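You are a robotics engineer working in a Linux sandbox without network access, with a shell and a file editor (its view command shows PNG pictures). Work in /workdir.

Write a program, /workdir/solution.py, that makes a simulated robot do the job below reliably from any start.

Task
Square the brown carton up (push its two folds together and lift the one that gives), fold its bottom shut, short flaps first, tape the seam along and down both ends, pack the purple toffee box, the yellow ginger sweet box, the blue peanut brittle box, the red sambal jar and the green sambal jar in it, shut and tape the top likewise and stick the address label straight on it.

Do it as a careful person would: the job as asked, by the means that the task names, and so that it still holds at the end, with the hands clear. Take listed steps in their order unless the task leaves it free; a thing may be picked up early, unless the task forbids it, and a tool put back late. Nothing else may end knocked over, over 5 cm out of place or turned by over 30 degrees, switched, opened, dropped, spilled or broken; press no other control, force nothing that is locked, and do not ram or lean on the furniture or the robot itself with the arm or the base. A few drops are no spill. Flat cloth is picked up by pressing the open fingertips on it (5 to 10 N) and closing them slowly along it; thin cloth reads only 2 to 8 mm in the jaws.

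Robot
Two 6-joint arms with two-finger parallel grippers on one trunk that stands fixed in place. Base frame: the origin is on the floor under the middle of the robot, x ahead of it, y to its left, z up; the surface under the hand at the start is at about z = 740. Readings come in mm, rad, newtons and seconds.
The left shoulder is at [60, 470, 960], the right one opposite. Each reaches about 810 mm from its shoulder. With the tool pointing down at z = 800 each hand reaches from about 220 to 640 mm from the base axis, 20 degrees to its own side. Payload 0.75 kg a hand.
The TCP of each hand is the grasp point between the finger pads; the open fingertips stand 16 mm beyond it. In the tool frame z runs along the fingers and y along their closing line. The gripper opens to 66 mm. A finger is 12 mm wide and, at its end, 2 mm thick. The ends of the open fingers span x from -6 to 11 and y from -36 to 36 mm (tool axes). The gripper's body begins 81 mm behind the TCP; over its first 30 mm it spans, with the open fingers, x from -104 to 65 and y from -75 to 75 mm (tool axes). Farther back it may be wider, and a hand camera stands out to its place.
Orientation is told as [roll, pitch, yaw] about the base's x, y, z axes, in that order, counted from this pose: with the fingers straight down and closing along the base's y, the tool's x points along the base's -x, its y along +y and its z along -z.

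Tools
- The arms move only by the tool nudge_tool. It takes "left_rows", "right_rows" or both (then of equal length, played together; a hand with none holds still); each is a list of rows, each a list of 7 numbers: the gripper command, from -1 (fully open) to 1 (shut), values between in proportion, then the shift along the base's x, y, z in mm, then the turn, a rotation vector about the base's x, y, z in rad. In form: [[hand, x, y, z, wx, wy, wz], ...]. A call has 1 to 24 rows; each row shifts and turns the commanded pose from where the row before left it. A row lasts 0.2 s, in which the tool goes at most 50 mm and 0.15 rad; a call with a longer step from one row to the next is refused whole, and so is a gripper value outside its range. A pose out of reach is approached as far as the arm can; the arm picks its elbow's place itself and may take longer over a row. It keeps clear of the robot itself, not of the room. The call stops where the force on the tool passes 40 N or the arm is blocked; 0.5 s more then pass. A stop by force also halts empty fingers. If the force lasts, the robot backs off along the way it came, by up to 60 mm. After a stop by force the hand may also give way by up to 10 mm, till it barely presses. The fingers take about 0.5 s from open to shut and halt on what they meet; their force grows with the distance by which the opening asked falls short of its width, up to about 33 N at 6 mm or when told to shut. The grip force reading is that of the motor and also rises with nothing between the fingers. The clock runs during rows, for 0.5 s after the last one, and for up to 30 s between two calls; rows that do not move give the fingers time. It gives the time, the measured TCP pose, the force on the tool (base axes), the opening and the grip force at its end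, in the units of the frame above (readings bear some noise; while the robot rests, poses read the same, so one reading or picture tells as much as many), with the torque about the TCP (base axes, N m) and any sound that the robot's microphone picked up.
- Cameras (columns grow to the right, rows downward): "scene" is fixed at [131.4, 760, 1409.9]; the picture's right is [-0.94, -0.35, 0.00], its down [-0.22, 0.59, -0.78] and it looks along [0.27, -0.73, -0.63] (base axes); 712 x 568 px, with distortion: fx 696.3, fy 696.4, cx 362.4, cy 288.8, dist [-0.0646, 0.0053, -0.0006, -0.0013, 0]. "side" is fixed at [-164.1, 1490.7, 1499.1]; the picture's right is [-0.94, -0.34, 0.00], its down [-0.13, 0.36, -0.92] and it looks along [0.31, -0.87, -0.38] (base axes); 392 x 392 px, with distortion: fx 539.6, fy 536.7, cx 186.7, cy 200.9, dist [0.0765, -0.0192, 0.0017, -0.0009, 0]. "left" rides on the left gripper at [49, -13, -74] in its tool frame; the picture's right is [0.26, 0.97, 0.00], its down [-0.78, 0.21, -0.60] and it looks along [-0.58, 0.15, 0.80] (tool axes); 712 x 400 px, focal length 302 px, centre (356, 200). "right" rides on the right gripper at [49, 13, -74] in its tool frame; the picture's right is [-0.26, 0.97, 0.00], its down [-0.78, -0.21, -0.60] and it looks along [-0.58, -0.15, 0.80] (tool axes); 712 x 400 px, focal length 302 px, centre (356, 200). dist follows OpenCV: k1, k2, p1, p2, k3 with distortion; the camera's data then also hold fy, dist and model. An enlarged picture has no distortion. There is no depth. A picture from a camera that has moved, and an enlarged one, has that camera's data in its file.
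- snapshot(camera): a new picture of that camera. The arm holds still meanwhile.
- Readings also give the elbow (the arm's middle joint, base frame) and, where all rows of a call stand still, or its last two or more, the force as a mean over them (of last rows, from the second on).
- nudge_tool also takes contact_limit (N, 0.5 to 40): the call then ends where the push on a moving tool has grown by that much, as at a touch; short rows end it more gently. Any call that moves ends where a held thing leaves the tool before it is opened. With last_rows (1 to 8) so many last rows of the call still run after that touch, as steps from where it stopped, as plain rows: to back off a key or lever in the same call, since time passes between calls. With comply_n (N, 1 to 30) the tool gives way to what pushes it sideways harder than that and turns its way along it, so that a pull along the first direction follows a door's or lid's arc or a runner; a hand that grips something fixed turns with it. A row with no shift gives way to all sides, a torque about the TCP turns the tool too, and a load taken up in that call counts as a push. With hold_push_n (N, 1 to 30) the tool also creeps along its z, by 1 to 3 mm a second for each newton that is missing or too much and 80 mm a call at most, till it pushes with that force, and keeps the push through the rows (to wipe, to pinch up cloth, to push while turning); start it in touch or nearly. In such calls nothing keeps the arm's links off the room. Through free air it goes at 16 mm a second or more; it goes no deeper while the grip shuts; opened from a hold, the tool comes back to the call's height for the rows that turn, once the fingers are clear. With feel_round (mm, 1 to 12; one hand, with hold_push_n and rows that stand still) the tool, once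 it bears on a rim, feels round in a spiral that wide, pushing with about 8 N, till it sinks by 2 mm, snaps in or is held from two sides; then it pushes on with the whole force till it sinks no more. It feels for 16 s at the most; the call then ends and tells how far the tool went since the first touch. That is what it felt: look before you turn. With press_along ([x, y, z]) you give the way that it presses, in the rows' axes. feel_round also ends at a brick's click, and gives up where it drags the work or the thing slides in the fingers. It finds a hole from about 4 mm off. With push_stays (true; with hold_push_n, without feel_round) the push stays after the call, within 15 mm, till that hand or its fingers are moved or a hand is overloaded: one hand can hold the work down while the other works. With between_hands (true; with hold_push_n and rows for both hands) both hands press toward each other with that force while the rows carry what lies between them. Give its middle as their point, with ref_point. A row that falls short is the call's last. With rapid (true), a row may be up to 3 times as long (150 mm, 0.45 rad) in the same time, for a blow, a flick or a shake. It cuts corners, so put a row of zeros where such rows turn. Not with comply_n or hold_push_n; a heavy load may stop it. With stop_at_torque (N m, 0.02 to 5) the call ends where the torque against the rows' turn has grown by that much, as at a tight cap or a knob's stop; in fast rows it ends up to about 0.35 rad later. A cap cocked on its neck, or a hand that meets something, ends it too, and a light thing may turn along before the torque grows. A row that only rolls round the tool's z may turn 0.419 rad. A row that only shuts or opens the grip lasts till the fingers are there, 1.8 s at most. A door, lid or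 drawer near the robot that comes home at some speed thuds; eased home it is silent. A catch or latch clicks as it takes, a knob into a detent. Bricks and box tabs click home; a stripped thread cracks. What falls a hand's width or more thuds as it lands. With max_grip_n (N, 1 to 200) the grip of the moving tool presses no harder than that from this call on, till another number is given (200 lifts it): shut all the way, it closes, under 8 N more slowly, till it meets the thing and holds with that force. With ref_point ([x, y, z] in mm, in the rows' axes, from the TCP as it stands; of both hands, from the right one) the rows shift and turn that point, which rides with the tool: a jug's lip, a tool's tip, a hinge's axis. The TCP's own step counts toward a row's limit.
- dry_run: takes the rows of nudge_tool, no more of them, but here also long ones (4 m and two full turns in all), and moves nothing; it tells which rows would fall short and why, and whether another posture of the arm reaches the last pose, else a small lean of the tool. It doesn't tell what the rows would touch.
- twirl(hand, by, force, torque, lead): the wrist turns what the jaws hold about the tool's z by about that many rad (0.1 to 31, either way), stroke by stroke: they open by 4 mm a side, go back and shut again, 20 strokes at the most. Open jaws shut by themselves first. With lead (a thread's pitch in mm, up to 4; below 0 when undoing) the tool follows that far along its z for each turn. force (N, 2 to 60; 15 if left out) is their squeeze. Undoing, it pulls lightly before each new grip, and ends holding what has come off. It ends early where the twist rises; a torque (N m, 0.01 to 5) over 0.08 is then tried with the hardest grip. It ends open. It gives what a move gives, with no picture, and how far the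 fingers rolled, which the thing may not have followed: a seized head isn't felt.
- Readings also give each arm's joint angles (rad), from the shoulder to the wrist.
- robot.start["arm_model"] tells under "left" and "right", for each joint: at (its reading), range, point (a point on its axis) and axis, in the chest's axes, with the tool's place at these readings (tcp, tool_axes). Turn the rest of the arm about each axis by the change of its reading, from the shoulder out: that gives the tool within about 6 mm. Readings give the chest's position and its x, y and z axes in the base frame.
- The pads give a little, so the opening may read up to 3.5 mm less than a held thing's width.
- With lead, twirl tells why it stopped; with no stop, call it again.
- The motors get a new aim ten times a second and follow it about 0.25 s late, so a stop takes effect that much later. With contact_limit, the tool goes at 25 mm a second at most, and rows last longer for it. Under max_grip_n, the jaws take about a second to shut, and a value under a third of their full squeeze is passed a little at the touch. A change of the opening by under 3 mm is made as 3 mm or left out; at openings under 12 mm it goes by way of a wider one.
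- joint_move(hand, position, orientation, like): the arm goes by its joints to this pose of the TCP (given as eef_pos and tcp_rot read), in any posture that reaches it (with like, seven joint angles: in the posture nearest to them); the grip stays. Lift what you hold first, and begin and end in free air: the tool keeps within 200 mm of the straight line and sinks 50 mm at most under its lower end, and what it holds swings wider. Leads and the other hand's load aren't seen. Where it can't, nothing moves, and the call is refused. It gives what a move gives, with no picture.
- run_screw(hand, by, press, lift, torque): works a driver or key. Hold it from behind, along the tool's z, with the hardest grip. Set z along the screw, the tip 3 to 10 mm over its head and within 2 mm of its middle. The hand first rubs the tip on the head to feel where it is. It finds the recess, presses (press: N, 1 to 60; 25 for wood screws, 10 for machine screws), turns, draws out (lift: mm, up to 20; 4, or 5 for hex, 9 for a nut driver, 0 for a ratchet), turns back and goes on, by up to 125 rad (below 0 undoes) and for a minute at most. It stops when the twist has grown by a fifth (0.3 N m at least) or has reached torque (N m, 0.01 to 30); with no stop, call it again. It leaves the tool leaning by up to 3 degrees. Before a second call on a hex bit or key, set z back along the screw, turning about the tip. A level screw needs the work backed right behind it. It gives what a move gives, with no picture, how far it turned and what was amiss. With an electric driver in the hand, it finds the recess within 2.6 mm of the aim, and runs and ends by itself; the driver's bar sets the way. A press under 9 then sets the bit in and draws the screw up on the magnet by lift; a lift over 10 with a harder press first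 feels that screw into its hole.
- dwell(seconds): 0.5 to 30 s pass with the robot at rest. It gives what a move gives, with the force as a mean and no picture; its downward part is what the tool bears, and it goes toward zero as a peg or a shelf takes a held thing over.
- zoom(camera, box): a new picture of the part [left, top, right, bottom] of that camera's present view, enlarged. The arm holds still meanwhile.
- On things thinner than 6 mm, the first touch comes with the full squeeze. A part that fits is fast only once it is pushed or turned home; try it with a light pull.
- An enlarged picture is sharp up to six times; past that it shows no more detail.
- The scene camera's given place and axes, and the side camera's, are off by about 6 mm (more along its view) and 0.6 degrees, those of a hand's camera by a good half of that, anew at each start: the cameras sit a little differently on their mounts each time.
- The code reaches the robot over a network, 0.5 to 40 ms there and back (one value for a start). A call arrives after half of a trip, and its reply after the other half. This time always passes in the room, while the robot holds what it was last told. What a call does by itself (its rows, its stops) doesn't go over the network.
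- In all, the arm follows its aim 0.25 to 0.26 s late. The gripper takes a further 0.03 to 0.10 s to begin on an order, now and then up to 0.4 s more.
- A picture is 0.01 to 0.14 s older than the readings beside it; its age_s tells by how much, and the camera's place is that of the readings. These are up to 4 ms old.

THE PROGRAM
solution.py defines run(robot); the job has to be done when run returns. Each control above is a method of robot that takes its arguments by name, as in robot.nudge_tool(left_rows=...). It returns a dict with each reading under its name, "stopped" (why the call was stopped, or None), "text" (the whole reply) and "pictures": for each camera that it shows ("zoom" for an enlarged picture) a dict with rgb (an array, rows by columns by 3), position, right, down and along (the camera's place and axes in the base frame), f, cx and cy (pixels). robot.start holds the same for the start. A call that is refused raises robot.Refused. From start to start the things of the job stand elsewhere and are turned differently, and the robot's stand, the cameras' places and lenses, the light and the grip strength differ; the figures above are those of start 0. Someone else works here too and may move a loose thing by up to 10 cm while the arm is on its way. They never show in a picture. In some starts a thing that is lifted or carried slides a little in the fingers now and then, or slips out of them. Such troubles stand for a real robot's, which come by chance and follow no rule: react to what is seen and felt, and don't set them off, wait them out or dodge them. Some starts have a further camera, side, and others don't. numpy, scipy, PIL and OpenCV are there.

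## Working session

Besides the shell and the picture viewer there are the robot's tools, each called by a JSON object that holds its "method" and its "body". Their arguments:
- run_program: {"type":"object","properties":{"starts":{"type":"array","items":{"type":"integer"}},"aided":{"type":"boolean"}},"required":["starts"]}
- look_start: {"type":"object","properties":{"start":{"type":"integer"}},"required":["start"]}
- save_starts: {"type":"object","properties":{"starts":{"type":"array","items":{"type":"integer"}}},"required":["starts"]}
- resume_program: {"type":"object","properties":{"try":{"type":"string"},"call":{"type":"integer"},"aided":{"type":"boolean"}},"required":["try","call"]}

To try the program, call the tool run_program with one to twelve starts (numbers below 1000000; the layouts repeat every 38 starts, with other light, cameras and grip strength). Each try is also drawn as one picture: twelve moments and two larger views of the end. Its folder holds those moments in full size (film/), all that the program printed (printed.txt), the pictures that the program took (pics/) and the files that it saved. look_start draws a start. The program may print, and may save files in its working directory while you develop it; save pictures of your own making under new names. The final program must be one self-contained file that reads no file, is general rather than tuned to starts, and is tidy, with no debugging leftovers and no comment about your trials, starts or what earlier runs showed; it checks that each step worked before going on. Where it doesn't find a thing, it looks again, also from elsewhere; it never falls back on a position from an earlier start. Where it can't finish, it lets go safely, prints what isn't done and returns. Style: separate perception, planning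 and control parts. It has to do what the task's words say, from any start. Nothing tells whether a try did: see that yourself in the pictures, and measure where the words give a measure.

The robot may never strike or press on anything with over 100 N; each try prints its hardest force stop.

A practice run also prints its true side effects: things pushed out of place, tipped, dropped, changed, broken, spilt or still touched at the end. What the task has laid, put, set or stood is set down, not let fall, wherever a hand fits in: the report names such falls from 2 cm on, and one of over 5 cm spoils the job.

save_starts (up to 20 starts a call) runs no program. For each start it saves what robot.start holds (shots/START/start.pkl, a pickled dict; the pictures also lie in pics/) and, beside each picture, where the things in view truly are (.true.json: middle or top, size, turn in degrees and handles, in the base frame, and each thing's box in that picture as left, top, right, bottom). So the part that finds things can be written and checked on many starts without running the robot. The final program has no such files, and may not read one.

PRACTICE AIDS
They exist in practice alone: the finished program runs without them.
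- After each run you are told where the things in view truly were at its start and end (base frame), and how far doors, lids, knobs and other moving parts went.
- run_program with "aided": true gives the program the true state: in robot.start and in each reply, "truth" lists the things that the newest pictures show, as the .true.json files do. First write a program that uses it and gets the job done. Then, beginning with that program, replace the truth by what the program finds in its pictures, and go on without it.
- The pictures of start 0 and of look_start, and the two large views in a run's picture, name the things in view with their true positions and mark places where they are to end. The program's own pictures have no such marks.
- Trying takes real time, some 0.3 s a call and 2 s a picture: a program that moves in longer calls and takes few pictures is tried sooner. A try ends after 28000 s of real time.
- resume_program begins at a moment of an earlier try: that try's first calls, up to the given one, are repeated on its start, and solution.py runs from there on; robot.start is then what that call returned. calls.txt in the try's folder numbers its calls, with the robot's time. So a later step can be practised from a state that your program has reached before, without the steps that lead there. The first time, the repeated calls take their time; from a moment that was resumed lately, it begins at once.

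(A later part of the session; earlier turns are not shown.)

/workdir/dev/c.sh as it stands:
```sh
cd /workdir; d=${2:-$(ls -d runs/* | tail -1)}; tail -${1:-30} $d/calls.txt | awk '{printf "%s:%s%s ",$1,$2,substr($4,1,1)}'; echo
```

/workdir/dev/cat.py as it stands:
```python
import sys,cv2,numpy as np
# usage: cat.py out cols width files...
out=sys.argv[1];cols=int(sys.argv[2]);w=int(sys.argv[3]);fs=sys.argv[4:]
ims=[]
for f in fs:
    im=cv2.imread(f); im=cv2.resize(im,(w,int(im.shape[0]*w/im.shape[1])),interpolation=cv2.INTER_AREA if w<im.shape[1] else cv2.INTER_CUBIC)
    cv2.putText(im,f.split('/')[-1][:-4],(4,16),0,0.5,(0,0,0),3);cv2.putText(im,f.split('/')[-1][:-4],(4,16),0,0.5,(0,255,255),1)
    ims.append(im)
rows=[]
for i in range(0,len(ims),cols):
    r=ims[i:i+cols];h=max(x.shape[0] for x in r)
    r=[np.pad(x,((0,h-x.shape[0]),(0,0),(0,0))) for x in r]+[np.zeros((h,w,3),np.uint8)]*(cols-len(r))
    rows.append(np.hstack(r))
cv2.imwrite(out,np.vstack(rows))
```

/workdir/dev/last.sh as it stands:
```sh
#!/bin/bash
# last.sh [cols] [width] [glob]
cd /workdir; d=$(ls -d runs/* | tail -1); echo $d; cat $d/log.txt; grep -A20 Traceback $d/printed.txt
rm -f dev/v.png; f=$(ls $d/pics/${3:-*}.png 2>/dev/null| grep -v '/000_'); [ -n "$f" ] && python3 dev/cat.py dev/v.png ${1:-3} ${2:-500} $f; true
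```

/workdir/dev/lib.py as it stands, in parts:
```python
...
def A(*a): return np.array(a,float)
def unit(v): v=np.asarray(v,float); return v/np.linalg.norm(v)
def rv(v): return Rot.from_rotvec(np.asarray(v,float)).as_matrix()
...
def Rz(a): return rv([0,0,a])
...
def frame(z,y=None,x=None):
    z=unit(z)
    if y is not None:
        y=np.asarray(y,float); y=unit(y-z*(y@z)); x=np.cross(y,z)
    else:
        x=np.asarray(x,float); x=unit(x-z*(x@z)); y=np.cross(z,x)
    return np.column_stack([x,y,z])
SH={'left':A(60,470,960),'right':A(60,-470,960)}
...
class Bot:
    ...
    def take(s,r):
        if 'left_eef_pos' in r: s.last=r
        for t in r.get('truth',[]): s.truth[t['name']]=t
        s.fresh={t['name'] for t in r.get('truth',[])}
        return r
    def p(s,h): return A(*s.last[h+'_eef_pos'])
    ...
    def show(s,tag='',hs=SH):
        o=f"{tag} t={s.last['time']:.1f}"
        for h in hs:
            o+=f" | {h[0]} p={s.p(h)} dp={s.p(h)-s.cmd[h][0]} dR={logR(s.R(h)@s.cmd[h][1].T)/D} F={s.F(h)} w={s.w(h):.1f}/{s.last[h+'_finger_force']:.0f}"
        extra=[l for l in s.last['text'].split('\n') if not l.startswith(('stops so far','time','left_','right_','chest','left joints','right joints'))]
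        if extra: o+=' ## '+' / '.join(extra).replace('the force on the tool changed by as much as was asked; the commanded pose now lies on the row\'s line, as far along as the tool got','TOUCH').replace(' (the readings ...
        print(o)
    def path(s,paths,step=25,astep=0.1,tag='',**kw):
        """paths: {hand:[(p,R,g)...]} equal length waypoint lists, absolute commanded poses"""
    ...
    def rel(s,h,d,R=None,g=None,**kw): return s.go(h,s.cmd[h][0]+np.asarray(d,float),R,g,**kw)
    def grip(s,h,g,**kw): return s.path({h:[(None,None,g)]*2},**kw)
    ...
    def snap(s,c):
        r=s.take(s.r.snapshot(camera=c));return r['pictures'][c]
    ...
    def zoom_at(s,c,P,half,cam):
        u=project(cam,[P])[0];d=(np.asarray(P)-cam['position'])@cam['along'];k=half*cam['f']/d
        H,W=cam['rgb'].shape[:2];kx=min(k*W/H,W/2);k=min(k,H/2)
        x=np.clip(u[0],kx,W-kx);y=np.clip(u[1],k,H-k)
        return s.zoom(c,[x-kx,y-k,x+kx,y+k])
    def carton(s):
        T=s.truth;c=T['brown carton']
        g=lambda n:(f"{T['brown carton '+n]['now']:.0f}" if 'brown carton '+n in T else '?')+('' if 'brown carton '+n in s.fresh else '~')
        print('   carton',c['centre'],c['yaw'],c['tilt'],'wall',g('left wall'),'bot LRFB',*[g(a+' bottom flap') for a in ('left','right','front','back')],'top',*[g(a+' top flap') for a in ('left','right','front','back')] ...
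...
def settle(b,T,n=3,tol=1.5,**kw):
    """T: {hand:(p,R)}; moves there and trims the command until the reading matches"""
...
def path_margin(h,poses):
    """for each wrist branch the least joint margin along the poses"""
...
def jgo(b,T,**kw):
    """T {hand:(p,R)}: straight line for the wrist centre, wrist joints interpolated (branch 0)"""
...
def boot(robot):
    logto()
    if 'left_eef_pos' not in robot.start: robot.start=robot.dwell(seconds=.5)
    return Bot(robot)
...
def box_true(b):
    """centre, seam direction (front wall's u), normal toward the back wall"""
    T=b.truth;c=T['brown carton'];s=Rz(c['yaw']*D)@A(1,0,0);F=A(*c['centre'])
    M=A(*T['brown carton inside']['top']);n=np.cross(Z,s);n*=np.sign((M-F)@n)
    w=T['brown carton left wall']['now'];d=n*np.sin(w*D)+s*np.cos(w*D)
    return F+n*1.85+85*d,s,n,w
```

```bash
cd /workdir; bash dev/last.sh 3 420 '*zoom' | cut -c1-200; bash dev/c.sh 26
```

```text
runs/031_start3
[363.7 -57.9 876. ] [ 0.7 -0.7  0. ] [ 0.7  0.7 -0. ] 79.5
[(np.float64(0.37), array([ 1.2,  0.2,  1.5, -0.1,  1.2, -2.7])), (np.float64(0.01), array([ 1.2,  0.2,  1.5,  3. , -1.2,  0.5]))]
[(np.float64(0.45), array([0.5, 0.7, 0.8, 0.2, 1.8, 1.3])), (np.float64(0.08), array([ 0.5,  0.7,  0.8, -2.9, -1.8, -1.8]))]
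 t=73.3 | l p=[ 248.    46.6 1056.3] dp=[ 3.8 -3.1 -2.7] dR=[2.9 1.8 0.5] F=[ 2.2 -4.5  0.4] w=0.0/20 | r p=[ 392.5 -267.2  998.1] dp=[-3.7 -5.1 -0.9] dR=[-1.  -0.2  0.1] F=[-2.4 -0.5 -0.8] w=0.0/20
 t=75.0 | l p=[ 246.7   49.3 1000. ] dp=[ 2.5 -0.4  1. ] dR=[ 2.8  1.5 -0.3] F=[ 1.  -3.1  0.6] w=0.0/20 | r p=[ 481.9 -171.   995. ] dp=[-1.3 -5.5 -4. ] dR=[-1.2 -0.  -0.1] F=[-4.  -1.4 -1. ] w=0.0/1
 t=75.7 | l p=[244.7  50.1 995.6] dp=[ 2.8 -0.  -2.5] dR=[ 3.2  1.7 -0.1] F=[ 1.8 -2.9 -1. ] w=0.0/20 | r p=[ 483.8 -166.3  998.8] dp=[-0.5 -5.8 -3.8] dR=[-1.3 -0.2 -0.2] F=[-3.6 -2.6 -1.8] w=0.0/19
 t=77.3 | l p=[ 269.1   24.6 1003.9] dp=[-4.7  1.5  1.9] dR=[ 2.7  2.1 -0.4] F=[-1.   4.7 -1.4] w=0.0/20 | r p=[ 458.6 -146.2  988.7] dp=[  5.   -7.4 -13.3] dR=[-2.2  0.2 -0.8] F=[4.5 1.8 0.3] w=0.0/1
   carton [287.0, -133.0, 876.0] -30.0 90 wall 74 bot LRFB 5 4 0 -1 top 1~ 0 ?~ -0~
 t=78.8 | l p=[296.3  -0.  985.3] dp=[-2.7 -0.4  6. ] dR=[ 2.1  1.5 -0.6] F=[-1.  -0.3  1.7] w=0.0/20 | r p=[ 433.4 -124.2  966.6] dp=[  5.   -8.1 -12.7] dR=[-2.   0.2 -1. ] F=[4.6 1.2 1.6] w=0.0/19
   carton [295.0, -113.0, 876.0] -2.0 90 wall 38 bot LRFB 4 3 -2 -1 top 1~ 0 ?~ -0~
 t=80.4 | l p=[313.1 -16.  942.9] dp=[-5.4  1.2  2.6] dR=[ 2.2  1.4 -0.4] F=[-2.1  3.8  0.5] w=0.0/20 | r p=[ 413.5 -106.8  931.4] dp=[ 4.7 -8.3 -8.9] dR=[-1.4  0.2 -0.8] F=[4.4 1.6 2.9] w=0.0/19
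   carton [294.0, -107.0, 876.0] 10.0 90 wall 23 bot LRFB 2 2 -1 -1 top 1~ 0 ?~ -0~
 t=82.9 | l p=[280.2  22.2 989.5] dp=[  2.4   2.8 -10.7] dR=[3.6 2.  0.4] F=[-0.4  0.  -1.4] w=0.0/20 | r p=[ 445.8 -137.3  996.1] dp=[-3.7 -2.1 -4.1] dR=[-1.1 -0.  -0.1] F=[-3.4 -2.6 -1.6] w=0.0/19
   carton [353.0, -138.0, 876.0] 14.0 90 wall 51 bot LRFB 1 1 0 -1 top 1~ 0~ 0 -0~
 t=86.8 | l p=[313.2 -17.5 916.6] dp=[ 3.5 -8.3 26.2] dR=[-0.8 -0.5 -0.9] F=[-0.6 -1.3 15.2] w=0.0/20 | r p=[425.6 -96.  934.9] dp=[ 7.9 10.5 44.5] dR=[ 4.3 -4.9 -0.1] F=[-4.  -2.4 29.9] w=0.0/19
   carton [371.0, -101.0, 876.0] 27.0 90 wall 36 bot LRFB -3 1 5 -1 top 1 0~ -5 -0~
 t=89.6 | l p=[307.7  -2.2 961.6] dp=[ 3.6  2.  -7.6] dR=[3.3 2.  0.2] F=[ 1.5 -2.8  0.3] w=0.0/20 | r p=[ 419.1 -115.3  964.5] dp=[-4.2 -3.8 -4.7] dR=[-1.7 -0.3 -0.4] F=[-1.8 -1.9 -1.1] w=0.0/20
   carton [398.0, -103.0, 877.0] 22.0 90 wall 52 bot LRFB 0 1 2 -1 top 1 0~ -1 -0~
   carton [400.0, -103.0, 877.0] 22.0 90 wall 53 bot LRFB 0 1 2 -1 top 1 0~ -1 -0~
42:55.0s 43:56.7n 44:56.7s 45:62.2n 46:64.0n 47:65.3n 48:66.4n 49:66.4s 50:71.8n 51:73.3n 52:75.0n 53:75.7n 54:77.3n 55:77.3z 56:78.8n 57:78.8z 58:80.4n 59:80.4z 60:82.9n 61:82.9z 62:86.8n 63:86.9z 64:89.6n 65:89.6z 66:110.1d 67:110.1s 
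```

View /workdir/dev/v.png

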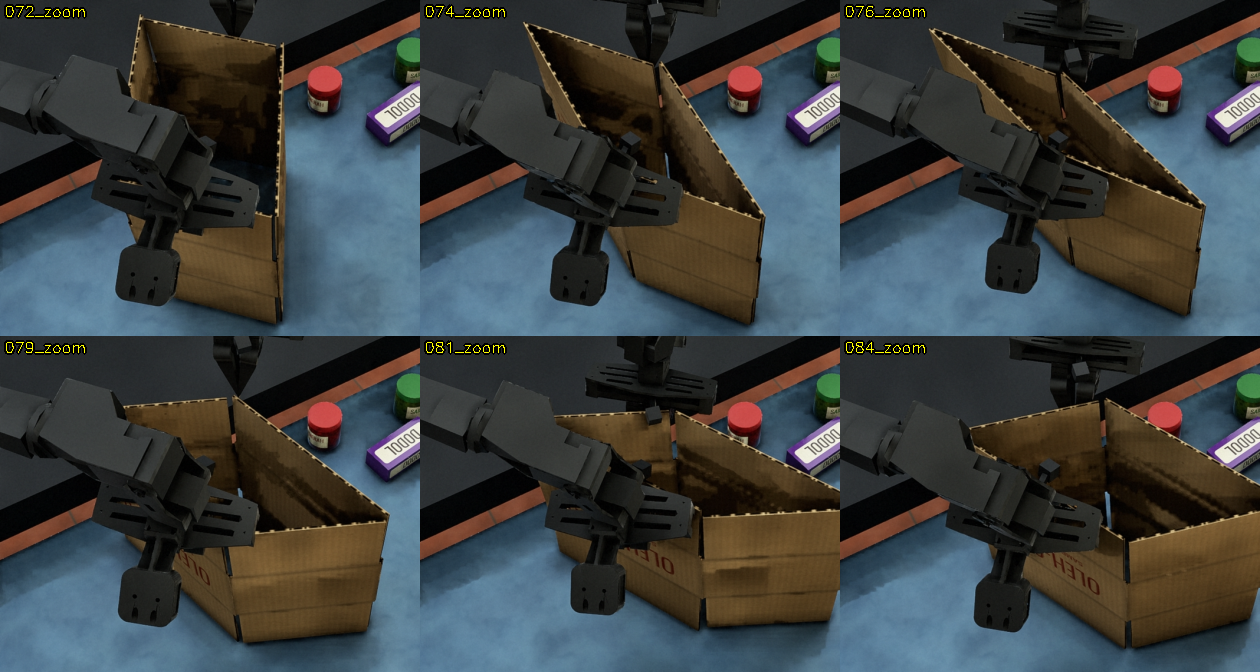

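```bash
cd /workdir; cat > solution.py <<'E'
import sys;sys.path.insert(0,'/workdir/dev')
from lib import *
def run(robot):
    b=boot(robot);cam=b.snap('scene');h='left'
    M,s,n,w=box_true(b);d=Rz(w*D)@s;i=np.cross(d,Z)
    H=M-s*120+Z*47
    def fp(a,r=66):
        Q=rv(np.cross(Z,i)*a*D);R=frame(-Z,y=-i)
        return H+Q@(Z*r-i*1.85),Q@R
    print(path_margin(h,[fp(a) for a in range(-20,60,10)]))
    jgo(b,{h:(fp(0)[0]+Z*60,fp(0)[1])})
    settle(b,{h:fp(0)},n=1);b.grip(h,1)
    a0=0
    for a1 in (10,20,30,40,50):
        b.path({h:[fp(a) for a in np.linspace(a0,a1,3)[1:]]});a0=a1;print(b.last['left_wrist_torque'])
        b.zoom_at('scene',M+Z*50,200,cam);b.carton()
    b.grip(h,-1);b.snap('scene');b.carton()
    b.rel(h,-fp(50)[1][:,2]*70);b.zoom_at('scene',M+Z*50,200,cam);b.carton()
    b.take(robot.dwell(seconds=10));b.snap('scene');b.carton()
E
```

```text
(no output)
```

{"method": "resume_program", "body": {"try": "030_start3", "call": 48, "aided": true}}

```text
start 3: the program ran to its end; ended at 91 s after 21 calls; force stops 0; side effects: none; picture: runs/032_start3/film.png
truly, at the start (base frame, mm): brown carton middle [414.0, -7.0, 742.0], turned -85.0 degrees; purple toffee box middle [335.0, 192.0, 756.0], turned -92.0 degrees; brown carton inside top [370.0, -11.0, 828.0], turned -85.0 degrees; yellow ginger sweet box middle [447.0, 317.0, 755.0], turned -151.0 degrees; blue peanut brittle box middle [524.0, 213.0, 757.0], turned 12.0 degrees; red sambal jar middle [260.0, 163.0, 770.0], turned -19.0 degrees; green sambal jar middle [258.0, 315.0, 770.0], turned 127.0 degrees; address label middle [623.0, -304.0, 815.0], turned -113.0 degrees; brown carton front bottom flap middle [321.0, -16.0, 742.0], turned to 0.0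 degrees (shut 90.0, open 0.0); brown carton left bottom flap middle [321.0, 20.0, 749.0], turned to 0.0 degrees (shut 90.0, open 0.0); brown carton back bottom flap middle [337.0, -185.0, 752.0], turned to 0.0 degrees (shut 90.0, open 0.0); brown carton left wall middle [411.0, 28.0, 749.0], turned to 2.0 degrees (shut 90.0, open 0.0); brown carton back wall middle [430.0, -176.0, 752.0], turned to 178.0 degrees (shut 90.0, open 0.0); brown carton right bottom flap middle [344.0, -219.0, 745.0], turned to -0.0 degrees (shut 90.0, open 0.0); brown carton right wall middle [433.0, -211.0, 745.0], turned to 2.0 degrees (shut 90.0, open 0.0); brown carton front top flap middle [507.0, 2.0, 742.0], turned to 0.0 degrees (shut 90.0, open 0.0)
truly, at the end (base frame, mm): brown carton middle [306.0, -119.0, 876.0], turned -40.0 degrees; purple toffee box middle [324.0, 254.0, 756.0], turned -82.0 degrees; brown carton inside top [363.0, -53.0, 921.0], turned -40.0 degrees; yellow ginger sweet box middle [447.0, 317.0, 755.0], turned -151.0 degrees; blue peanut brittle box middle [529.0, 245.0, 757.0], turned 3.0 degrees; red sambal jar middle [236.0, 169.0, 770.0], turned -17.0 degrees; green sambal jar middle [258.0, 315.0, 770.0], turned 127.0 degrees; address label middle [623.0, -304.0, 815.0], turned -113.0 degrees; brown carton left bottom flap middle [281.0, 16.0, 966.0], turned to 0.7 degrees (shut 90.0, open 0.0); brown carton left wall middle [281.0, 16.0, 876.0], turned to 80.1 degrees (shut 90.0, open 0.0); brown carton front bottom flap middle [307.0, -118.0, 970.0], turned to 0.3 degrees (shut 90.0, open 0.0); brown carton back bottom flap middle [440.0, -7.0, 970.0], turned to -1.0 degrees (shut 90.0, open 0.0); brown carton back wall middle [440.0, -7.0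, 876.0], turned to 99.9 degrees (shut 90.0, open 0.0); brown carton left top flap middle [281.0, 16.0, 787.0], turned to 1.3 degrees (shut 90.0, open 0.0); brown carton right bottom flap middle [465.0, -142.0, 966.0], turned to 1.0 degrees (shut 90.0, open 0.0); brown carton front top flap middle [307.0, -118.0, 783.0], turned to 1.1 degrees (shut 90.0, open 0.0)
truly, parts that move: brown carton front bottom flap turns from 90 (shut) to 0 (open) degrees: 0 at the start, 0 to 0.5 on the way, 0.3 at the end; brown carton left bottom flap turns from 90 (shut) to 0 (open) degrees: 0 at the start, -0.6 to 11.5 on the way, 0.7 at the end; brown carton back bottom flap turns from 90 (shut) to 0 (open) degrees: 0 at the start, -1 to 0 on the way, -1 at the end; brown carton left wall turns from 90 (shut) to 0 (open) degrees: 2 at the start, 2 to 80.6 on the way, 80.1 at the end; brown carton back wall turns from 90 (shut) to 0 (open) degrees: 178 at the start, 99.4 to 178 on the way, 99.9 at the end; brown carton right bottom flap turns from 90 (shut) to 0 (open) degrees: -0 at the start, -0 to 1 on the way, 1 at the end; brown carton right wall turns from 90 (shut) to 0 (open) degrees: 2 at the start, 2 to 79.5 on the way, 79.5 at the end; brown carton front top flap turns from 90 (shut) to 0 (open) degrees: 0 at the start, 0 to 1.1 on the way, 1.1 at the end
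```

```bash
cd /workdir; bash dev/last.sh 3 380 '*zoom' | cut -c1-200; bash dev/c.sh 22
```

```text
runs/032_start3
[(-9, array([ 1.2,  0.2,  1.6, -0.1,  1. ,  1.9])), (-9, array([ 1.2,  0.2,  1.6,  3. , -1. , -1.3]))]
 t=70.5 | l p=[ 275.1   24.8 1052. ] dp=[1.7 0.9 3. ] dR=[ 2.  -0.8 -0.4] F=[-1.4  5.4 -2.4] w=65.3/0
 t=71.6 | l p=[274.8  23.2 984.6] dp=[ 1.4 -0.7 -4.4] dR=[ 2.7 -0.3 -0.5] F=[ 1.8 -3.7  1. ] w=65.3/0
 t=72.3 | l p=[271.5  22.9 988.7] dp=[-0.6 -1.6 -4.3] dR=[ 2.6 -0.6 -0.8] F=[ 2.6 -4.2  1.1] w=65.3/0
 t=73.6 | l p=[270.4  23.5 988.3] dp=[-1.7 -1.  -4.7] dR=[ 2.8 -0.2 -0.7] F=[ 0.3 -0.8 -0.2] w=2.3/27
 t=74.7 | l p=[276.3  13.7 992.2] dp=[-4.1 -1.1  3.9] dR=[ 1.6 -1.  -0.9] F=[-4.2  4.  -1.4] w=2.6/26
[-0.19, -0.01, 0.03]
   carton [297.0, -112.0, 877.0] -42.0 88 wall 81 bot LRFB 8 1 0 -1 top 1 ?~ 1 -0~
 t=75.7 | l p=[280.8   9.3 988.8] dp=[-6.4  3.4  3.1] dR=[-2.9 -4.1 -0.8] F=[-0.8 -1.   0.7] w=2.6/26 ## left hand out of reach, approached as far as the arm can: row 2 (row 2: joint 5 at its end (1 i
[-0.13, -0.01, -0.04]
   carton [302.0, -116.0, 880.0] -41.0 89 wall 80 bot LRFB 8 1 0 -1 top 1 ?~ 1 -0~
 t=76.4 | l p=[281.8  10.8 989.7] dp=[-11.8  13.3   8.6] dR=[-10.7 -10.   -0.8] F=[-2.1  2.1 -0.7] w=2.6/26 ## left hand out of reach, approached as far as the arm can: row 1 (row 1: joint 5 at its en
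[-0.22, -0.1, 0.05]
   carton [300.0, -112.0, 877.0] -41.0 90 wall 80 bot LRFB 11 1 0 -1 top 1 ?~ 1 -0~
 t=77.2 | l p=[281.7  10.9 989.6] dp=[-17.8  21.   14.9] dR=[-18.7 -16.   -1. ] F=[-0.1  2.2 -0.7] w=2.6/26 ## left hand out of reach, approached as far as the arm can: row 1 (row 1: joint 5 at its en
[-0.24, -0.13, 0.07]
   carton [300.0, -112.0, 877.0] -41.0 90 wall 80 bot LRFB 11 1 0 -1 top 1 ?~ 1 -0~
 t=77.9 | l p=[281.6  10.9 989.2] dp=[-22.9  27.7  22.4] dR=[-26.5 -21.9  -1.1] F=[ 0.1 -1.1  0.8] w=2.6/26 ## left hand out of reach, approached as far as the arm can: row 1 (row 1: joint 5 at its en
[-0.19, -0.09, 0.04]
   carton [300.0, -112.0, 877.0] -41.0 90 wall 80 bot LRFB 12 1 0 -1 top 1 ?~ 1 -0~
 t=79.2 | l p=[280.8  12.4 986.9] dp=[-23.7  29.2  20.1] dR=[-25.7 -21.3  -1.2] F=[-1.5  1.   0.1] w=65.7/0
   carton [306.0, -119.0, 876.0] -40.0 90 wall 80 bot LRFB 1 1 0 -1 top 1 ?~ 1 -0~
 t=80.0 | l p=[280.9  12.3 989. ] dp=[-56.3  71.6 -22.8] dR=[-26.  -21.4  -1.3] F=[-1.8  1.   0.5] w=65.7/0 ## left hand out of reach, approached as far as the arm can: row 1 (row 1: joint 5 at its en
   carton [306.0, -119.0, 876.0] -40.0 90 wall 80 bot LRFB 1 1 0 -1 top 1 ?~ 1 -0~
   carton [306.0, -119.0, 876.0] -40.0 90 wall 80 bot LRFB 1 1 0 -1 top 1 ?~ 1 -0~
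48:66.4n 49:66.4s 50:70.5n 51:71.6n 52:72.3n 53:73.6n 54:74.7n 55:74.8z 56:75.7n 57:75.7z 58:76.4n 59:76.4z 60:77.2n 61:77.2z 62:77.9n 63:77.9z 64:79.2n 65:79.2s 66:80.0n 67:80.0z 68:90.5d 69:90.5s 
```

View /workdir/dev/v.png

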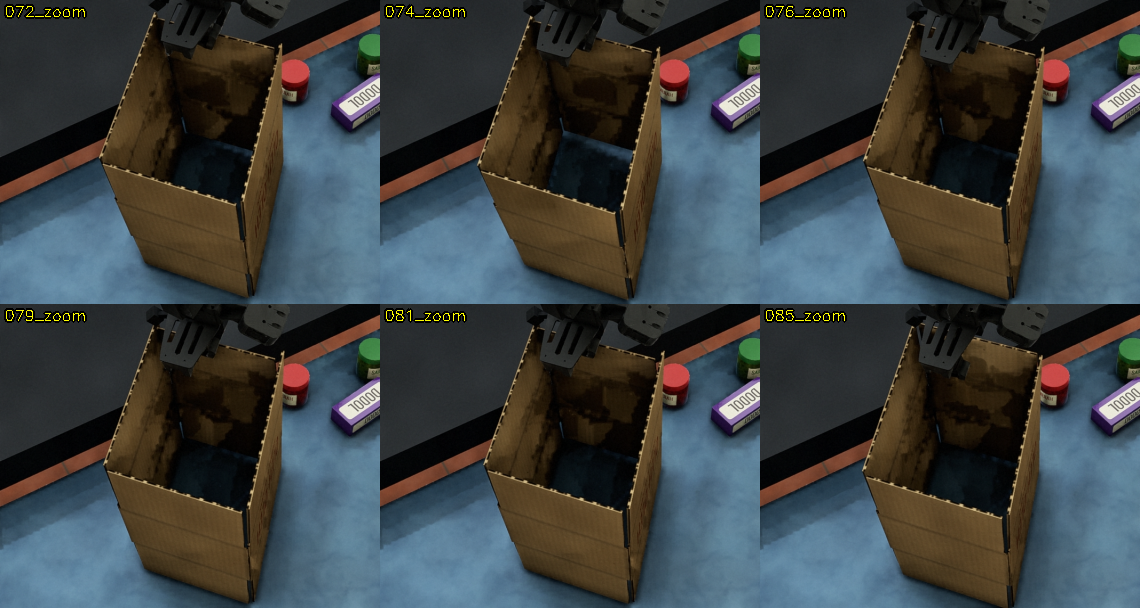

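```bash
cd /workdir; cat > solution.py <<'E'
import sys;sys.path.insert(0,'/workdir/dev')
from lib import *
def run(robot):
    b=boot(robot);cam=b.snap('scene')
    M,s,n,w=box_true(b);print(M,s,n,w);sd={'left':-1,'right':1};d=Rz(w*D)@s;o0=np.cross(d,Z)
    def fp(h,a,r=66):
        o=unit(o0+s)*sd[h];H=M+s*sd[h]*120+Z*47;lean=np.interp(a,(0,60,130),(10,26,22))*D
        R=frame(-Z*np.cos(lean)-o*np.sin(lean),x=n if h=='right' else -n)
        R=frame(R[:,2],y=o*np.sign(R[:,1]@o))
        t=H+r*(Z*np.cos(a*D)-o*np.sin(a*D))+3.7*(o*np.cos(a*D)+Z*np.sin(a*D))
        return t-R@A(2,16*np.sign(R[:,1]@o),16),R
    b.g={h:0.03 for h in SH}
    for h in SH: print(path_margin(h,[fp(h,a) for a in range(-10,100,10)]))
    P={h:fp(h,-8) for h in SH}
    jgo(b,{h:(P[h][0]+Z*42,P[h][1]) for h in SH})
    settle(b,P,n=1)
    a0=-8
    for a1 in (10,20,35,60,90,20):
        b.path({h:[fp(h,a) for a in np.linspace(a0,a1,int(abs(a1-a0)/7)+1)[1:]] for h in SH});a0=a1
        b.zoom_at('scene',M+Z*50,200,cam);b.carton()
E
```

```text
(no output)
```

{"method": "resume_program", "body": {"try": "030_start3", "call": 48, "aided": true}}

```text
start 3: the program ran to its end; ended at 82 s after 17 calls; force stops 0; side effects: paket right bottom is still touched; picture: runs/033_start3/film.png
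truly, at the start (base frame, mm): brown carton middle [414.0, -7.0, 742.0], turned -85.0 degrees; purple toffee box middle [335.0, 192.0, 756.0], turned -92.0 degrees; brown carton inside top [370.0, -11.0, 828.0], turned -85.0 degrees; yellow ginger sweet box middle [447.0, 317.0, 755.0], turned -151.0 degrees; blue peanut brittle box middle [524.0, 213.0, 757.0], turned 12.0 degrees; red sambal jar middle [260.0, 163.0, 770.0], turned -19.0 degrees; green sambal jar middle [258.0, 315.0, 770.0], turned 127.0 degrees; address label middle [623.0, -304.0, 815.0], turned -113.0 degrees; brown carton front bottom flap middle [321.0, -16.0, 742.0], turned to 0.0 degrees (shut 90.0, open 0.0); brown carton left bottom flap middle [321.0, 20.0, 749.0], turned to 0.0 degrees (shut 90.0, open 0.0); brown carton back bottom flap middle [337.0, -185.0, 752.0], turned to 0.0 degrees (shut 90.0, open 0.0); brown carton left wall middle [411.0, 28.0, 749.0], turned to 2.0 degrees (shut 90.0, open 0.0); brown carton back wall middle [430.0, -176.0, 752.0], turned to 178.0 degrees (shut 90.0, open 0.0); brown carton right bottom flap middle [344.0, -219.0, 745.0], turned to -0.0 degrees (shut 90.0, open 0.0); brown carton right wall middle [433.0, -211.0, 745.0], turned to 2.0 degrees (shut 90.0, open 0.0); brown carton front top flap middle [507.0, 2.0, 742.0], turned to 0.0 degrees (shut 90.0, open 0.0)
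truly, at the end (base frame, mm): brown carton middle [304.0, -122.0, 876.0], turned -42.0 degrees; purple toffee box middle [324.0, 254.0, 756.0], turned -82.0 degrees; brown carton inside top [362.0, -57.0, 921.0], turned -42.0 degrees; yellow ginger sweet box middle [447.0, 317.0, 755.0], turned -151.0 degrees; blue peanut brittle box middle [529.0, 245.0, 757.0], turned 3.0 degrees; red sambal jar middle [236.0, 169.0, 770.0], turned -17.0 degrees; green sambal jar middle [258.0, 315.0, 770.0], turned 127.0 degrees; address label middle [623.0, -304.0, 815.0], turned -113.0 degrees; brown carton right bottom flap middle [436.0, -123.0, 958.0], turned to 36.6 degrees (shut 90.0, open 0.0); brown carton left bottom flap middle [291.0, 4.0, 958.0], turned to 35.4 degrees (shut 90.0, open 0.0); brown carton front bottom flap middle [303.0, -123.0, 970.0], turned to -1.4 degrees (shut 90.0, open 0.0); brown carton back bottom flap middle [425.0, 4.0, 970.0], turned to -1.5 degrees (shut 90.0, open 0.0); brown carton right wall middle [455.0, -141.0, 876.0], turned to 87.9 degrees (shut 90.0, open 0.0); brown carton left wall middle [273.0, 22.0, 876.0], turned to 87.9 degrees (shut 90.0, open 0.0); brown carton back wall middle [424.0, 3.0, 876.0], turned to 92.1 degrees (shut 90.0, open 0.0); brown carton right top flap middle [455.0, -141.0, 787.0], turned to 0.0 degrees (shut 90.0, open 0.0)
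truly, parts that move: brown carton front bottom flap turns from 90 (shut) to 0 (open) degrees: 0 at the start, -2.9 to 0.5 on the way, -1.4 at the end; brown carton left bottom flap turns from 90 (shut) to 0 (open) degrees: 0 at the start, 0 to 79.1 on the way, 35.4 at the end; brown carton back bottom flap turns from 90 (shut) to 0 (open) degrees: 0 at the start, -4.3 to 0 on the way, -1.5 at the end; brown carton left wall turns from 90 (shut) to 0 (open) degrees: 2 at the start, 2 to 87.9 on the way, 87.9 at the end; brown carton back wall turns from 90 (shut) to 0 (open) degrees: 178 at the start, 92.1 to 178 on the way, 92.1 at the end; brown carton right bottom flap turns from 90 (shut) to 0 (open) degrees: -0 at the start, -0 to 89.4 on the way, 36.6 at the end; brown carton right wall turns from 90 (shut) to 0 (open) degrees: 2 at the start, 2 to 87.9 on the way, 87.9 at the end; brown carton front top flap turns from 90 (shut) to 0 (open) degrees: 0 at the start, 0 to 0 on the way, 0 at the end
```

```bash
cd /workdir; bash dev/last.sh 3 380 '*zoom' | cut -c1-200; bash dev/c.sh 18
```

```text
runs/033_start3
[363.7 -57.9 876. ] [ 0.7 -0.7  0. ] [ 0.7  0.7 -0. ] 79.5
[(np.float64(0.73), array([ 1.1,  0.4,  1.3, -0.1,  1.3,  1.9])), (np.float64(-0.03), array([ 1.1,  0.4,  1.3,  3.1, -1.3, -1.2]))]
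[(np.float64(-0.02), array([0.6, 0.6, 0.9, 0.2, 1.7, 3. ])), (np.float64(0.09), array([ 0.6,  0.6,  0.9, -3. , -1.7, -0.1]))]
!!margin right [0.6 0.6 0.7 0.2 1.9 3.1]
 t=72.9 | l p=[ 280.6   20.1 1045. ] dp=[ 4.5 -3.6 -3.4] dR=[ 2.6 -0.7 -0. ] F=[ 2.7 -4.9  0.5] w=32.3/0 | r p=[ 451.2 -145.8 1045.3] dp=[-0.1 -6.4 -3.1] dR=[-1.9  1.1  1.4] F=[-4.1 -2.4 -2. ] w=32.0/
 t=73.8 | l p=[ 279.5   22.  1003.4] dp=[ 3.4 -1.7 -3. ] dR=[ 2.7 -0.6  0.1] F=[ 1.9 -4.7  0.5] w=32.3/0 | r p=[ 451.8 -144.1  994.2] dp=[  0.5  -4.7 -12.2] dR=[-2.4  1.9  1. ] F=[4.3 4.3 1.1] w=32.0/
 t=74.5 | l p=[ 274.5   22.  1005.7] dp=[ 1.6 -3.2 -3.4] dR=[ 2.9 -0.6  0. ] F=[ 2.  -3.6 -0.7] w=32.3/0 | r p=[ 452.1 -140.7 1004.9] dp=[  1.3  -5.5 -12.4] dR=[-2.4  1.8  1.2] F=[4.9 3.  0.7] w=32.0/
 t=75.4 | l p=[ 284.5   10.1 1010.9] dp=[-5.   1.   3.1] dR=[ 2.4  0.2 -0. ] F=[-2.   6.1 -1. ] w=32.7/1 | r p=[ 440.4 -134.4 1006.1] dp=[ 2.5 -9.5 -1.7] dR=[-2.1  0.6  1. ] F=[-1.1 -2.3 -1.5] w=32.3/
   carton [295.0, -113.0, 877.0] -42.0 90 wall 80 bot LRFB 6 4 0 -1 top 1~ 0 ?~ -0~
 t=76.2 | l p=[ 291.1    3.2 1009.9] dp=[-5.4  1.7  4. ] dR=[ 2.7  0.2 -0.2] F=[-4.7  5.4  1.1] w=33.0/1 | r p=[ 437.5 -129.2 1004.9] dp=[  6.7 -11.9  -1. ] dR=[-2.1  0.2  0.7] F=[ 3.9 -1.6  3.9] w=32
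   carton [298.0, -115.0, 876.0] -42.0 90 wall 81 bot LRFB 14 11 0 -1 top 1~ 0 ?~ -0~
 t=77.1 | l p=[ 300.1  -10.8 1007.4] dp=[-6.2 -1.8  7.8] dR=[ 2.1 -0.1 -0.4] F=[-2.6  2.8  2.4] w=33.3/2 | r p=[ 430.7 -120.5 1000.1] dp=[  9.6 -13.7   0.5] dR=[-2.   0.2  0.3] F=[ 3.9 -0.9  7.1] w=32
   carton [304.0, -123.0, 877.0] -41.0 90 wall 84 bot LRFB 23 28 -0 -1 top 1~ 0 ?~ -0~
 t=78.3 | l p=[316.  -27.  988.5] dp=[-2.5 -4.7  7.9] dR=[ 1.3 -0.8 -0.2] F=[ 0.  -2.1  6.2] w=32.3/0 | r p=[ 417.7 -106.   983.2] dp=[  8.9 -12.5   2.6] dR=[-1.7 -0.3  0.3] F=[ 3.9 -1.9  7. ] w=32.3/
   carton [304.0, -124.0, 876.0] -41.0 90 wall 85 bot LRFB 50 58 -3 -4 top 1~ 0 ?~ -0~
 t=79.6 | l p=[326.7 -30.8 957.7] dp=[ 0.5 -0.2  9.8] dR=[ 1.1 -1.   0.6] F=[-0.3  1.   2.9] w=32.3/0 | r p=[407.4 -95.8 954.1] dp=[  6.3 -10.6   6.2] dR=[-1.   0.2  0.4] F=[ 0.8 -1.6  4.7] w=32.0/0
   carton [306.0, -122.0, 876.0] -41.0 90 wall 88 bot LRFB 79 89 -2 -2 top 1~ 0 ?~ -0~
 t=82.2 | l p=[298.2   0.7 998.3] dp=[ 1.7 -0.8 -7.6] dR=[ 3.3 -0.2  0.7] F=[-0.2  0.6 -1.7] w=32.7/0 | r p=[ 427.  -120.8 1003. ] dp=[-3.8 -3.5 -2.9] dR=[-1.5  1.4  1.6] F=[-3.4 -1.6 -0.3] w=32.3/2
   carton [304.0, -122.0, 876.0] -42.0 90 wall 88 bot LRFB 35 37 -1 -2 top 1~ 0 ?~ -0~
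48:66.4n 49:66.4s 50:71.8n 51:72.9n 52:73.8n 53:74.5n 54:75.4n 55:75.5z 56:76.2n 57:76.2z 58:77.1n 59:77.2z 60:78.3n 61:78.3z 62:79.6n 63:79.7z 64:82.2n 65:82.2z 
```

View /workdir/dev/v.png

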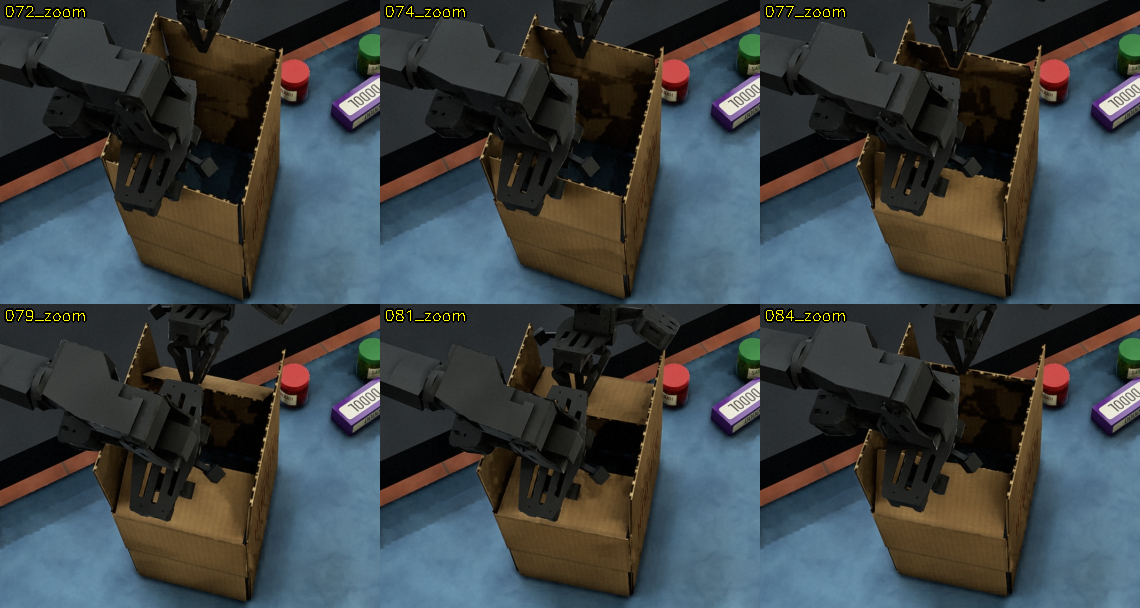

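```bash
cd /workdir; cat > solution.py <<'E'
import sys;sys.path.insert(0,'/workdir/dev')
from lib import *
def run(robot):
    b=boot(robot);cam=b.snap('scene')
    M,s,n,w=box_true(b);print(M,s,n,w);sd={'left':-1,'right':1};d=Rz(w*D)@s;o0=np.cross(d,Z)
    def fp(h,a,r=66):
        o=unit(o0*np.interp(a,(0,50),(1,0))+s)*sd[h];H=M+s*sd[h]*120+Z*47;lean=np.interp(a,(0,60,90,130),(10,26,26,18))*D
        k=np.interp(a,(45,85),(0,1))
        R=frame(-Z*np.cos(lean)-o*np.sin(lean),x=-n)
        R=frame(R[:,2],y=o*np.sign(R[:,1]@o));sg=np.sign(R[:,1]@o)
        R=R@Rz(-sg*k*np.pi/2)
        t=H+r*(Z*np.cos(a*D)-o*np.sin(a*D))+3.7*(o*np.cos(a*D)+Z*np.sin(a*D))
        return t-R@A(2-8*k,16*sg*np.cos(k*np.pi/2),16),R
    b.g={h:0.03 for h in SH}
    for h in SH: print(path_margin(h,[fp(h,a) for a in range(-10,140,10)]))
    P={h:fp(h,-8) for h in SH}
    jgo(b,{h:(P[h][0]+Z*42,P[h][1]) for h in SH})
    settle(b,P,n=1)
    a0=-8
    for a1 in (45,90,115,145,85):
        b.path({h:[fp(h,a) for a in np.linspace(a0,a1,int(abs(a1-a0)/7)+1)[1:]] for h in SH});a0=a1
        b.zoom_at('scene',M+Z*50,200,cam);b.carton()
    b.path({h:[(b.cmd[h][0]+Z*90,None)] for h in SH});b.zoom_at('scene',M+Z*50,200,cam);b.carton()
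E
```

```text
(no output)
```

{"method": "resume_program", "body": {"try": "030_start3", "call": 48, "aided": true}}

```text
start 3: the program ran to its end; ended at 83 s after 16 calls; force stops 1, the hardest at 42 N; side effects: none; picture: runs/034_start3/film.png
truly, at the start (base frame, mm): brown carton middle [414.0, -7.0, 742.0], turned -85.0 degrees; purple toffee box middle [335.0, 192.0, 756.0], turned -92.0 degrees; brown carton inside top [370.0, -11.0, 828.0], turned -85.0 degrees; yellow ginger sweet box middle [447.0, 317.0, 755.0], turned -151.0 degrees; blue peanut brittle box middle [524.0, 213.0, 757.0], turned 12.0 degrees; red sambal jar middle [260.0, 163.0, 770.0], turned -19.0 degrees; green sambal jar middle [258.0, 315.0, 770.0], turned 127.0 degrees; address label middle [623.0, -304.0, 815.0], turned -113.0 degrees; brown carton front bottom flap middle [321.0, -16.0, 742.0], turned to 0.0 degrees (shut 90.0, open 0.0); brown carton left bottom flap middle [321.0, 20.0, 749.0], turned to 0.0 degrees (shut 90.0, open 0.0); brown carton back bottom flap middle [337.0, -185.0, 752.0], turned to 0.0 degrees (shut 90.0, open 0.0); brown carton left wall middle [411.0, 28.0, 749.0], turned to 2.0 degrees (shut 90.0, open 0.0); brown carton back wall middle [430.0, -176.0, 752.0], turned to 178.0 degrees (shut 90.0, open 0.0); brown carton right bottom flap middle [344.0, -219.0, 745.0], turned to -0.0 degrees (shut 90.0, open 0.0); brown carton right wall middle [433.0, -211.0, 745.0], turned to 2.0 degrees (shut 90.0, open 0.0); brown carton front top flap middle [507.0, 2.0, 742.0], turned to 0.0 degrees (shut 90.0, open 0.0)
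truly, at the end (base frame, mm): brown carton middle [274.0, -42.0, 876.0], turned -67.0 degrees; purple toffee box middle [324.0, 254.0, 756.0], turned -82.0 degrees; brown carton inside top [354.0, -8.0, 921.0], turned -67.0 degrees; yellow ginger sweet box middle [447.0, 317.0, 755.0], turned -151.0 degrees; blue peanut brittle box middle [529.0, 245.0, 757.0], turned 3.0 degrees; red sambal jar middle [236.0, 169.0, 770.0], turned -17.0 degrees; green sambal jar middle [258.0, 315.0, 770.0], turned 127.0 degrees; address label middle [623.0, -304.0, 815.0], turned -113.0 degrees; brown carton right bottom flap middle [402.0, -117.0, 963.0], turned to 24.4 degrees (shut 90.0, open 0.0); brown carton back bottom flap middle [447.0, -1.0, 970.0], turned to -5.2 degrees (shut 90.0, open 0.0); brown carton front bottom flap middle [266.0, -46.0, 969.0], turned to -12.1 degrees (shut 90.0, open 0.0); brown carton left bottom flap middle [316.0, 67.0, 959.0], turned to 33.1 degrees (shut 90.0, open 0.0); brown carton right wall middle [407.0, -134.0, 876.0], turned to 79.7 degrees (shut 90.0, open 0.0); brown carton back wall middle [443.0, -2.0, 876.0], turned to 100.3 degrees (shut 90.0, open 0.0); brown carton left wall middle [311.0, 90.0, 876.0], turned to 79.7 degrees (shut 90.0, open 0.0); brown carton right top flap middle [406.0, -134.0, 787.0], turned to 0.0 degrees (shut 90.0, open 0.0)
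truly, parts that move: brown carton front bottom flap turns from 90 (shut) to 0 (open) degrees: 0 at the start, -26.7 to 0.5 on the way, -12.1 at the end; brown carton left bottom flap turns from 90 (shut) to 0 (open) degrees: 0 at the start, 0 to 65 on the way, 33.1 at the end; brown carton back bottom flap turns from 90 (shut) to 0 (open) degrees: 0 at the start, -14.6 to 0 on the way, -5.2 at the end; brown carton left wall turns from 90 (shut) to 0 (open) degrees: 2 at the start, 2 to 83.7 on the way, 79.7 at the end; brown carton back wall turns from 90 (shut) to 0 (open) degrees: 178 at the start, 96.3 to 178 on the way, 100.3 at the end; brown carton right bottom flap turns from 90 (shut) to 0 (open) degrees: -0 at the start, -0 to 49.6 on the way, 24.4 at the end; brown carton right wall turns from 90 (shut) to 0 (open) degrees: 2 at the start, 2 to 83.7 on the way, 79.7 at the end; brown carton front top flap turns from 90 (shut) to 0 (open) degrees: 0 at the start, 0 to 1.2 on the way, 1.2 at the end
```

```bash
cd /workdir; bash dev/last.sh 3 380 '*zoom' | cut -c1-260; bash dev/c.sh 18
```

```text
runs/034_start3
[363.7 -57.9 876. ] [ 0.7 -0.7  0. ] [ 0.7  0.7 -0. ] 79.5
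[(np.float64(-0.6), array([ 1.1,  0.4,  1.3, -0.1,  1.3,  1.9])), (np.float64(-0.03), array([ 1.1,  0.4,  1.3,  3.1, -1.3, -1.2]))]
[(np.float64(0.51), array([ 0.6,  0.6,  0.9,  0.2,  1.7, -0.1])), (np.float64(-1.43), array([ 0.6,  0.6,  0.9, -3. , -1.7,  3. ]))]
 t=70.7 | l p=[ 280.2   22.1 1043.6] dp=[ 4.1 -1.6 -4.8] dR=[ 3.  -0.4 -0.2] F=[ 1.6 -1.1 -0.3] w=32.3/0 | r p=[ 455.  -140.8 1045.3] dp=[ 0.8 -4.1 -3.1] dR=[ 0.1  0.8 -0.9] F=[-3.4 -2.3 -1.7] w=32.0/0
 t=71.6 | l p=[ 278.9   23.3 1002.4] dp=[ 2.8 -0.4 -4. ] dR=[ 3.  -0.3 -0.2] F=[ 2.  -4.1  0.8] w=32.3/0 | r p=[ 455.9 -138.7  994.5] dp=[  1.7  -2.  -11.9] dR=[-0.2  1.5 -0.8] F=[4.3 3.1 1.2] w=32.0/0
 t=72.4 | l p=[ 275.3   22.4 1005.4] dp=[ 1.8 -1.6 -4.6] dR=[ 2.6 -0.4  0. ] F=[ 1.4 -3.7 -0.1] w=32.3/0 | r p=[ 454.3 -138.9 1000.5] dp=[  1.6  -4.  -16.6] dR=[-0.5  2.2 -0.7] F=[ 1.7 -0.4 -1.1] w=32.0/0
 t=74.3 | l p=[ 306.7  -13.6 1000.4] dp=[-7.9 -1.4  7.3] dR=[ 2.2  0.1 -0.3] F=[-3.1  3.2  1.2] w=33.3/2 | r p=[ 427.9 -112.7  992. ] dp=[ 12.4 -12.   -1.1] dR=[ 0.2 -0.4 -2.5] F=[7.2 0.9 7.5] w=32.3/0
   carton [297.0, -119.0, 876.0] -42.0 90 wall 84 bot LRFB 36 37 -2 -2 top ?~ 0 ?~ -0~
 t=77.3 | l p=[321.8 -10.1 975.6] dp=[-0.5 10.6 31.9] dR=[ 13.2  -7.4 -29.1] F=[-6.2 11.   7. ] w=32.3/0 | r p=[ 433.3 -116.4  987.3] dp=[ 28.3 -21.3  43.6] dR=[  9.4 -13.8  26.9] F=[ 8.2 -9.4 22.7] w=38.9/26 ## left hand out of reach, approached as far as the
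   carton [288.0, -91.0, 876.0] -54.0 90 wall 74 bot LRFB 61 46 -27 -15 top 1 0~ ?~ -0~
 t=78.5 | l p=[327.9 -11.5 971.4] dp=[ 7.9  7.1 55.9] dR=[  8.6  -9.  -28.9] F=[1.3 0.3 1.1] w=32.3/0 | r p=[ 428.9 -113.8  985.5] dp=[ 21.6 -16.6  70. ] dR=[ 10.  -10.8  26.3] F=[-0.6 -0.6  7.4] w=46.9/16 ## stopped in row 3 (right hand): the force on the too
   carton [290.0, -101.0, 876.0] -54.0 90 wall 80 bot LRFB 65 49 -17 -8 top 1 0~ ?~ -0~
 t=79.3 | l p=[328.3 -11.8 971.5] dp=[22.9 -6.3 83.4] dR=[  5.9 -10.6 -28.9] F=[1.  0.9 2.8] w=32.3/0 | r p=[ 434.1 -116.4  990.3] dp=[ 12.2  -6.1 102.2] dR=[10.6 -9.2 23.6] F=[ 2.4 -1.  13.9] w=39.3/18 ## left hand out of reach, approached as far as the arm c
   carton [291.0, -97.0, 876.0] -56.0 90 wall 79 bot LRFB 65 46 -21 -9 top 1 0~ ?~ -0~
 t=81.4 | l p=[ 341.6  -27.9 1014.5] dp=[19.7 -7.6 65.1] dR=[  9.8 -11.5 -27.5] F=[ 0.4  0.2 -1.5] w=32.3/0 | r p=[ 411.4  -98.6 1037.2] dp=[ 6.  -3.1 87.8] dR=[11.5 -9.4 20.1] F=[-3.7 -2.3 -1.2] w=32.3/0
   carton [274.0, -42.0, 876.0] -67.0 90 wall 80 bot LRFB 33 24 -12 -5 top 1~ 0~ 1 -0~
 t=82.8 | l p=[ 342.6  -28.6 1120.1] dp=[20.7 -8.3 80.7] dR=[  8.3 -12.4 -26.5] F=[-1.6  4.4 -2.2] w=32.3/0 | r p=[ 414.3  -97.8 1109.6] dp=[ 8.9 -2.3 70.2] dR=[11.6 -9.2 19.6] F=[-0.3  0.  -0.1] w=32.3/0 ## right hand out of reach, approached as far as the ar
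   carton [274.0, -42.0, 876.0] -67.0 90 wall 80 bot LRFB 33 24 -12 -5 top 1~ 0 1~ -0~
47:65.3n 48:66.4n 49:66.4s 50:70.7n 51:71.6n 52:72.4n 53:74.3n 54:74.4z 55:77.3n 56:77.3z 57:78.5n 58:78.5z 59:79.3n 60:79.3z 61:81.4n 62:81.5z 63:82.8n 64:82.8z 
```

View /workdir/dev/v.png

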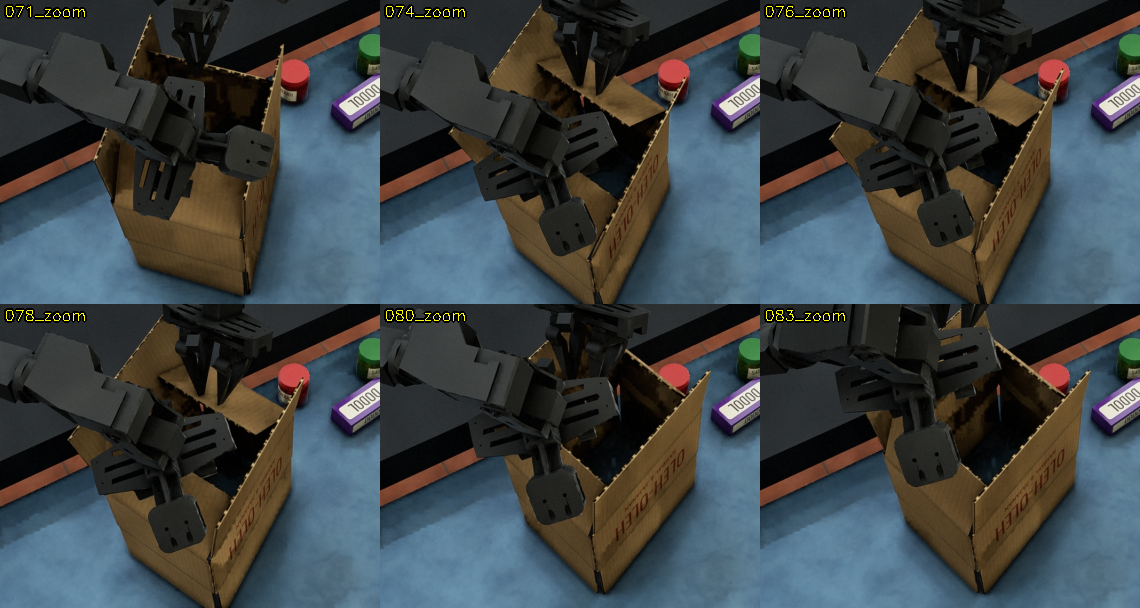

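```bash
cd /workdir; cat > solution.py <<'E'
import sys;sys.path.insert(0,'/workdir/dev')
from lib import *
def run(robot):
    b=boot(robot);cam=b.snap('scene');b.quiet=True;b.carton()
    M,s,n,w=box_true(b);sd={'left':-1,'right':1}
    b.path({h:[(b.p(h)-Z*12,None)] for h in SH});b.snap('scene');b.carton()
    P0={h:b.cmd[h] for h in SH}
    def up():
        b.path({h:[(P0[h][0]+Z*45+s*sd[h]*8,None),(P0[h][0]+Z*85+s*sd[h]*25,None)] for h in SH});b.snap('scene');print('up',end='');b.carton()
    def down():
        b.path({h:[(P0[h][0]+Z*65+s*sd[h]*30,None),(P0[h][0]+Z*40+s*sd[h]*10,None),P0[h]] for h in SH});b.snap('scene');print('dn',end='');b.carton()
    up();down();up();down()
    b.take(robot.dwell(seconds=25));up()
    b.take(robot.dwell(seconds=15));b.snap('scene');b.carton();down()
    b.path({h:[(P0[h][0]-Z*22+s*sd[h]*4,None)] for h in SH});b.snap('scene');b.carton();b.show();up()
E
```

```text
(no output)
```

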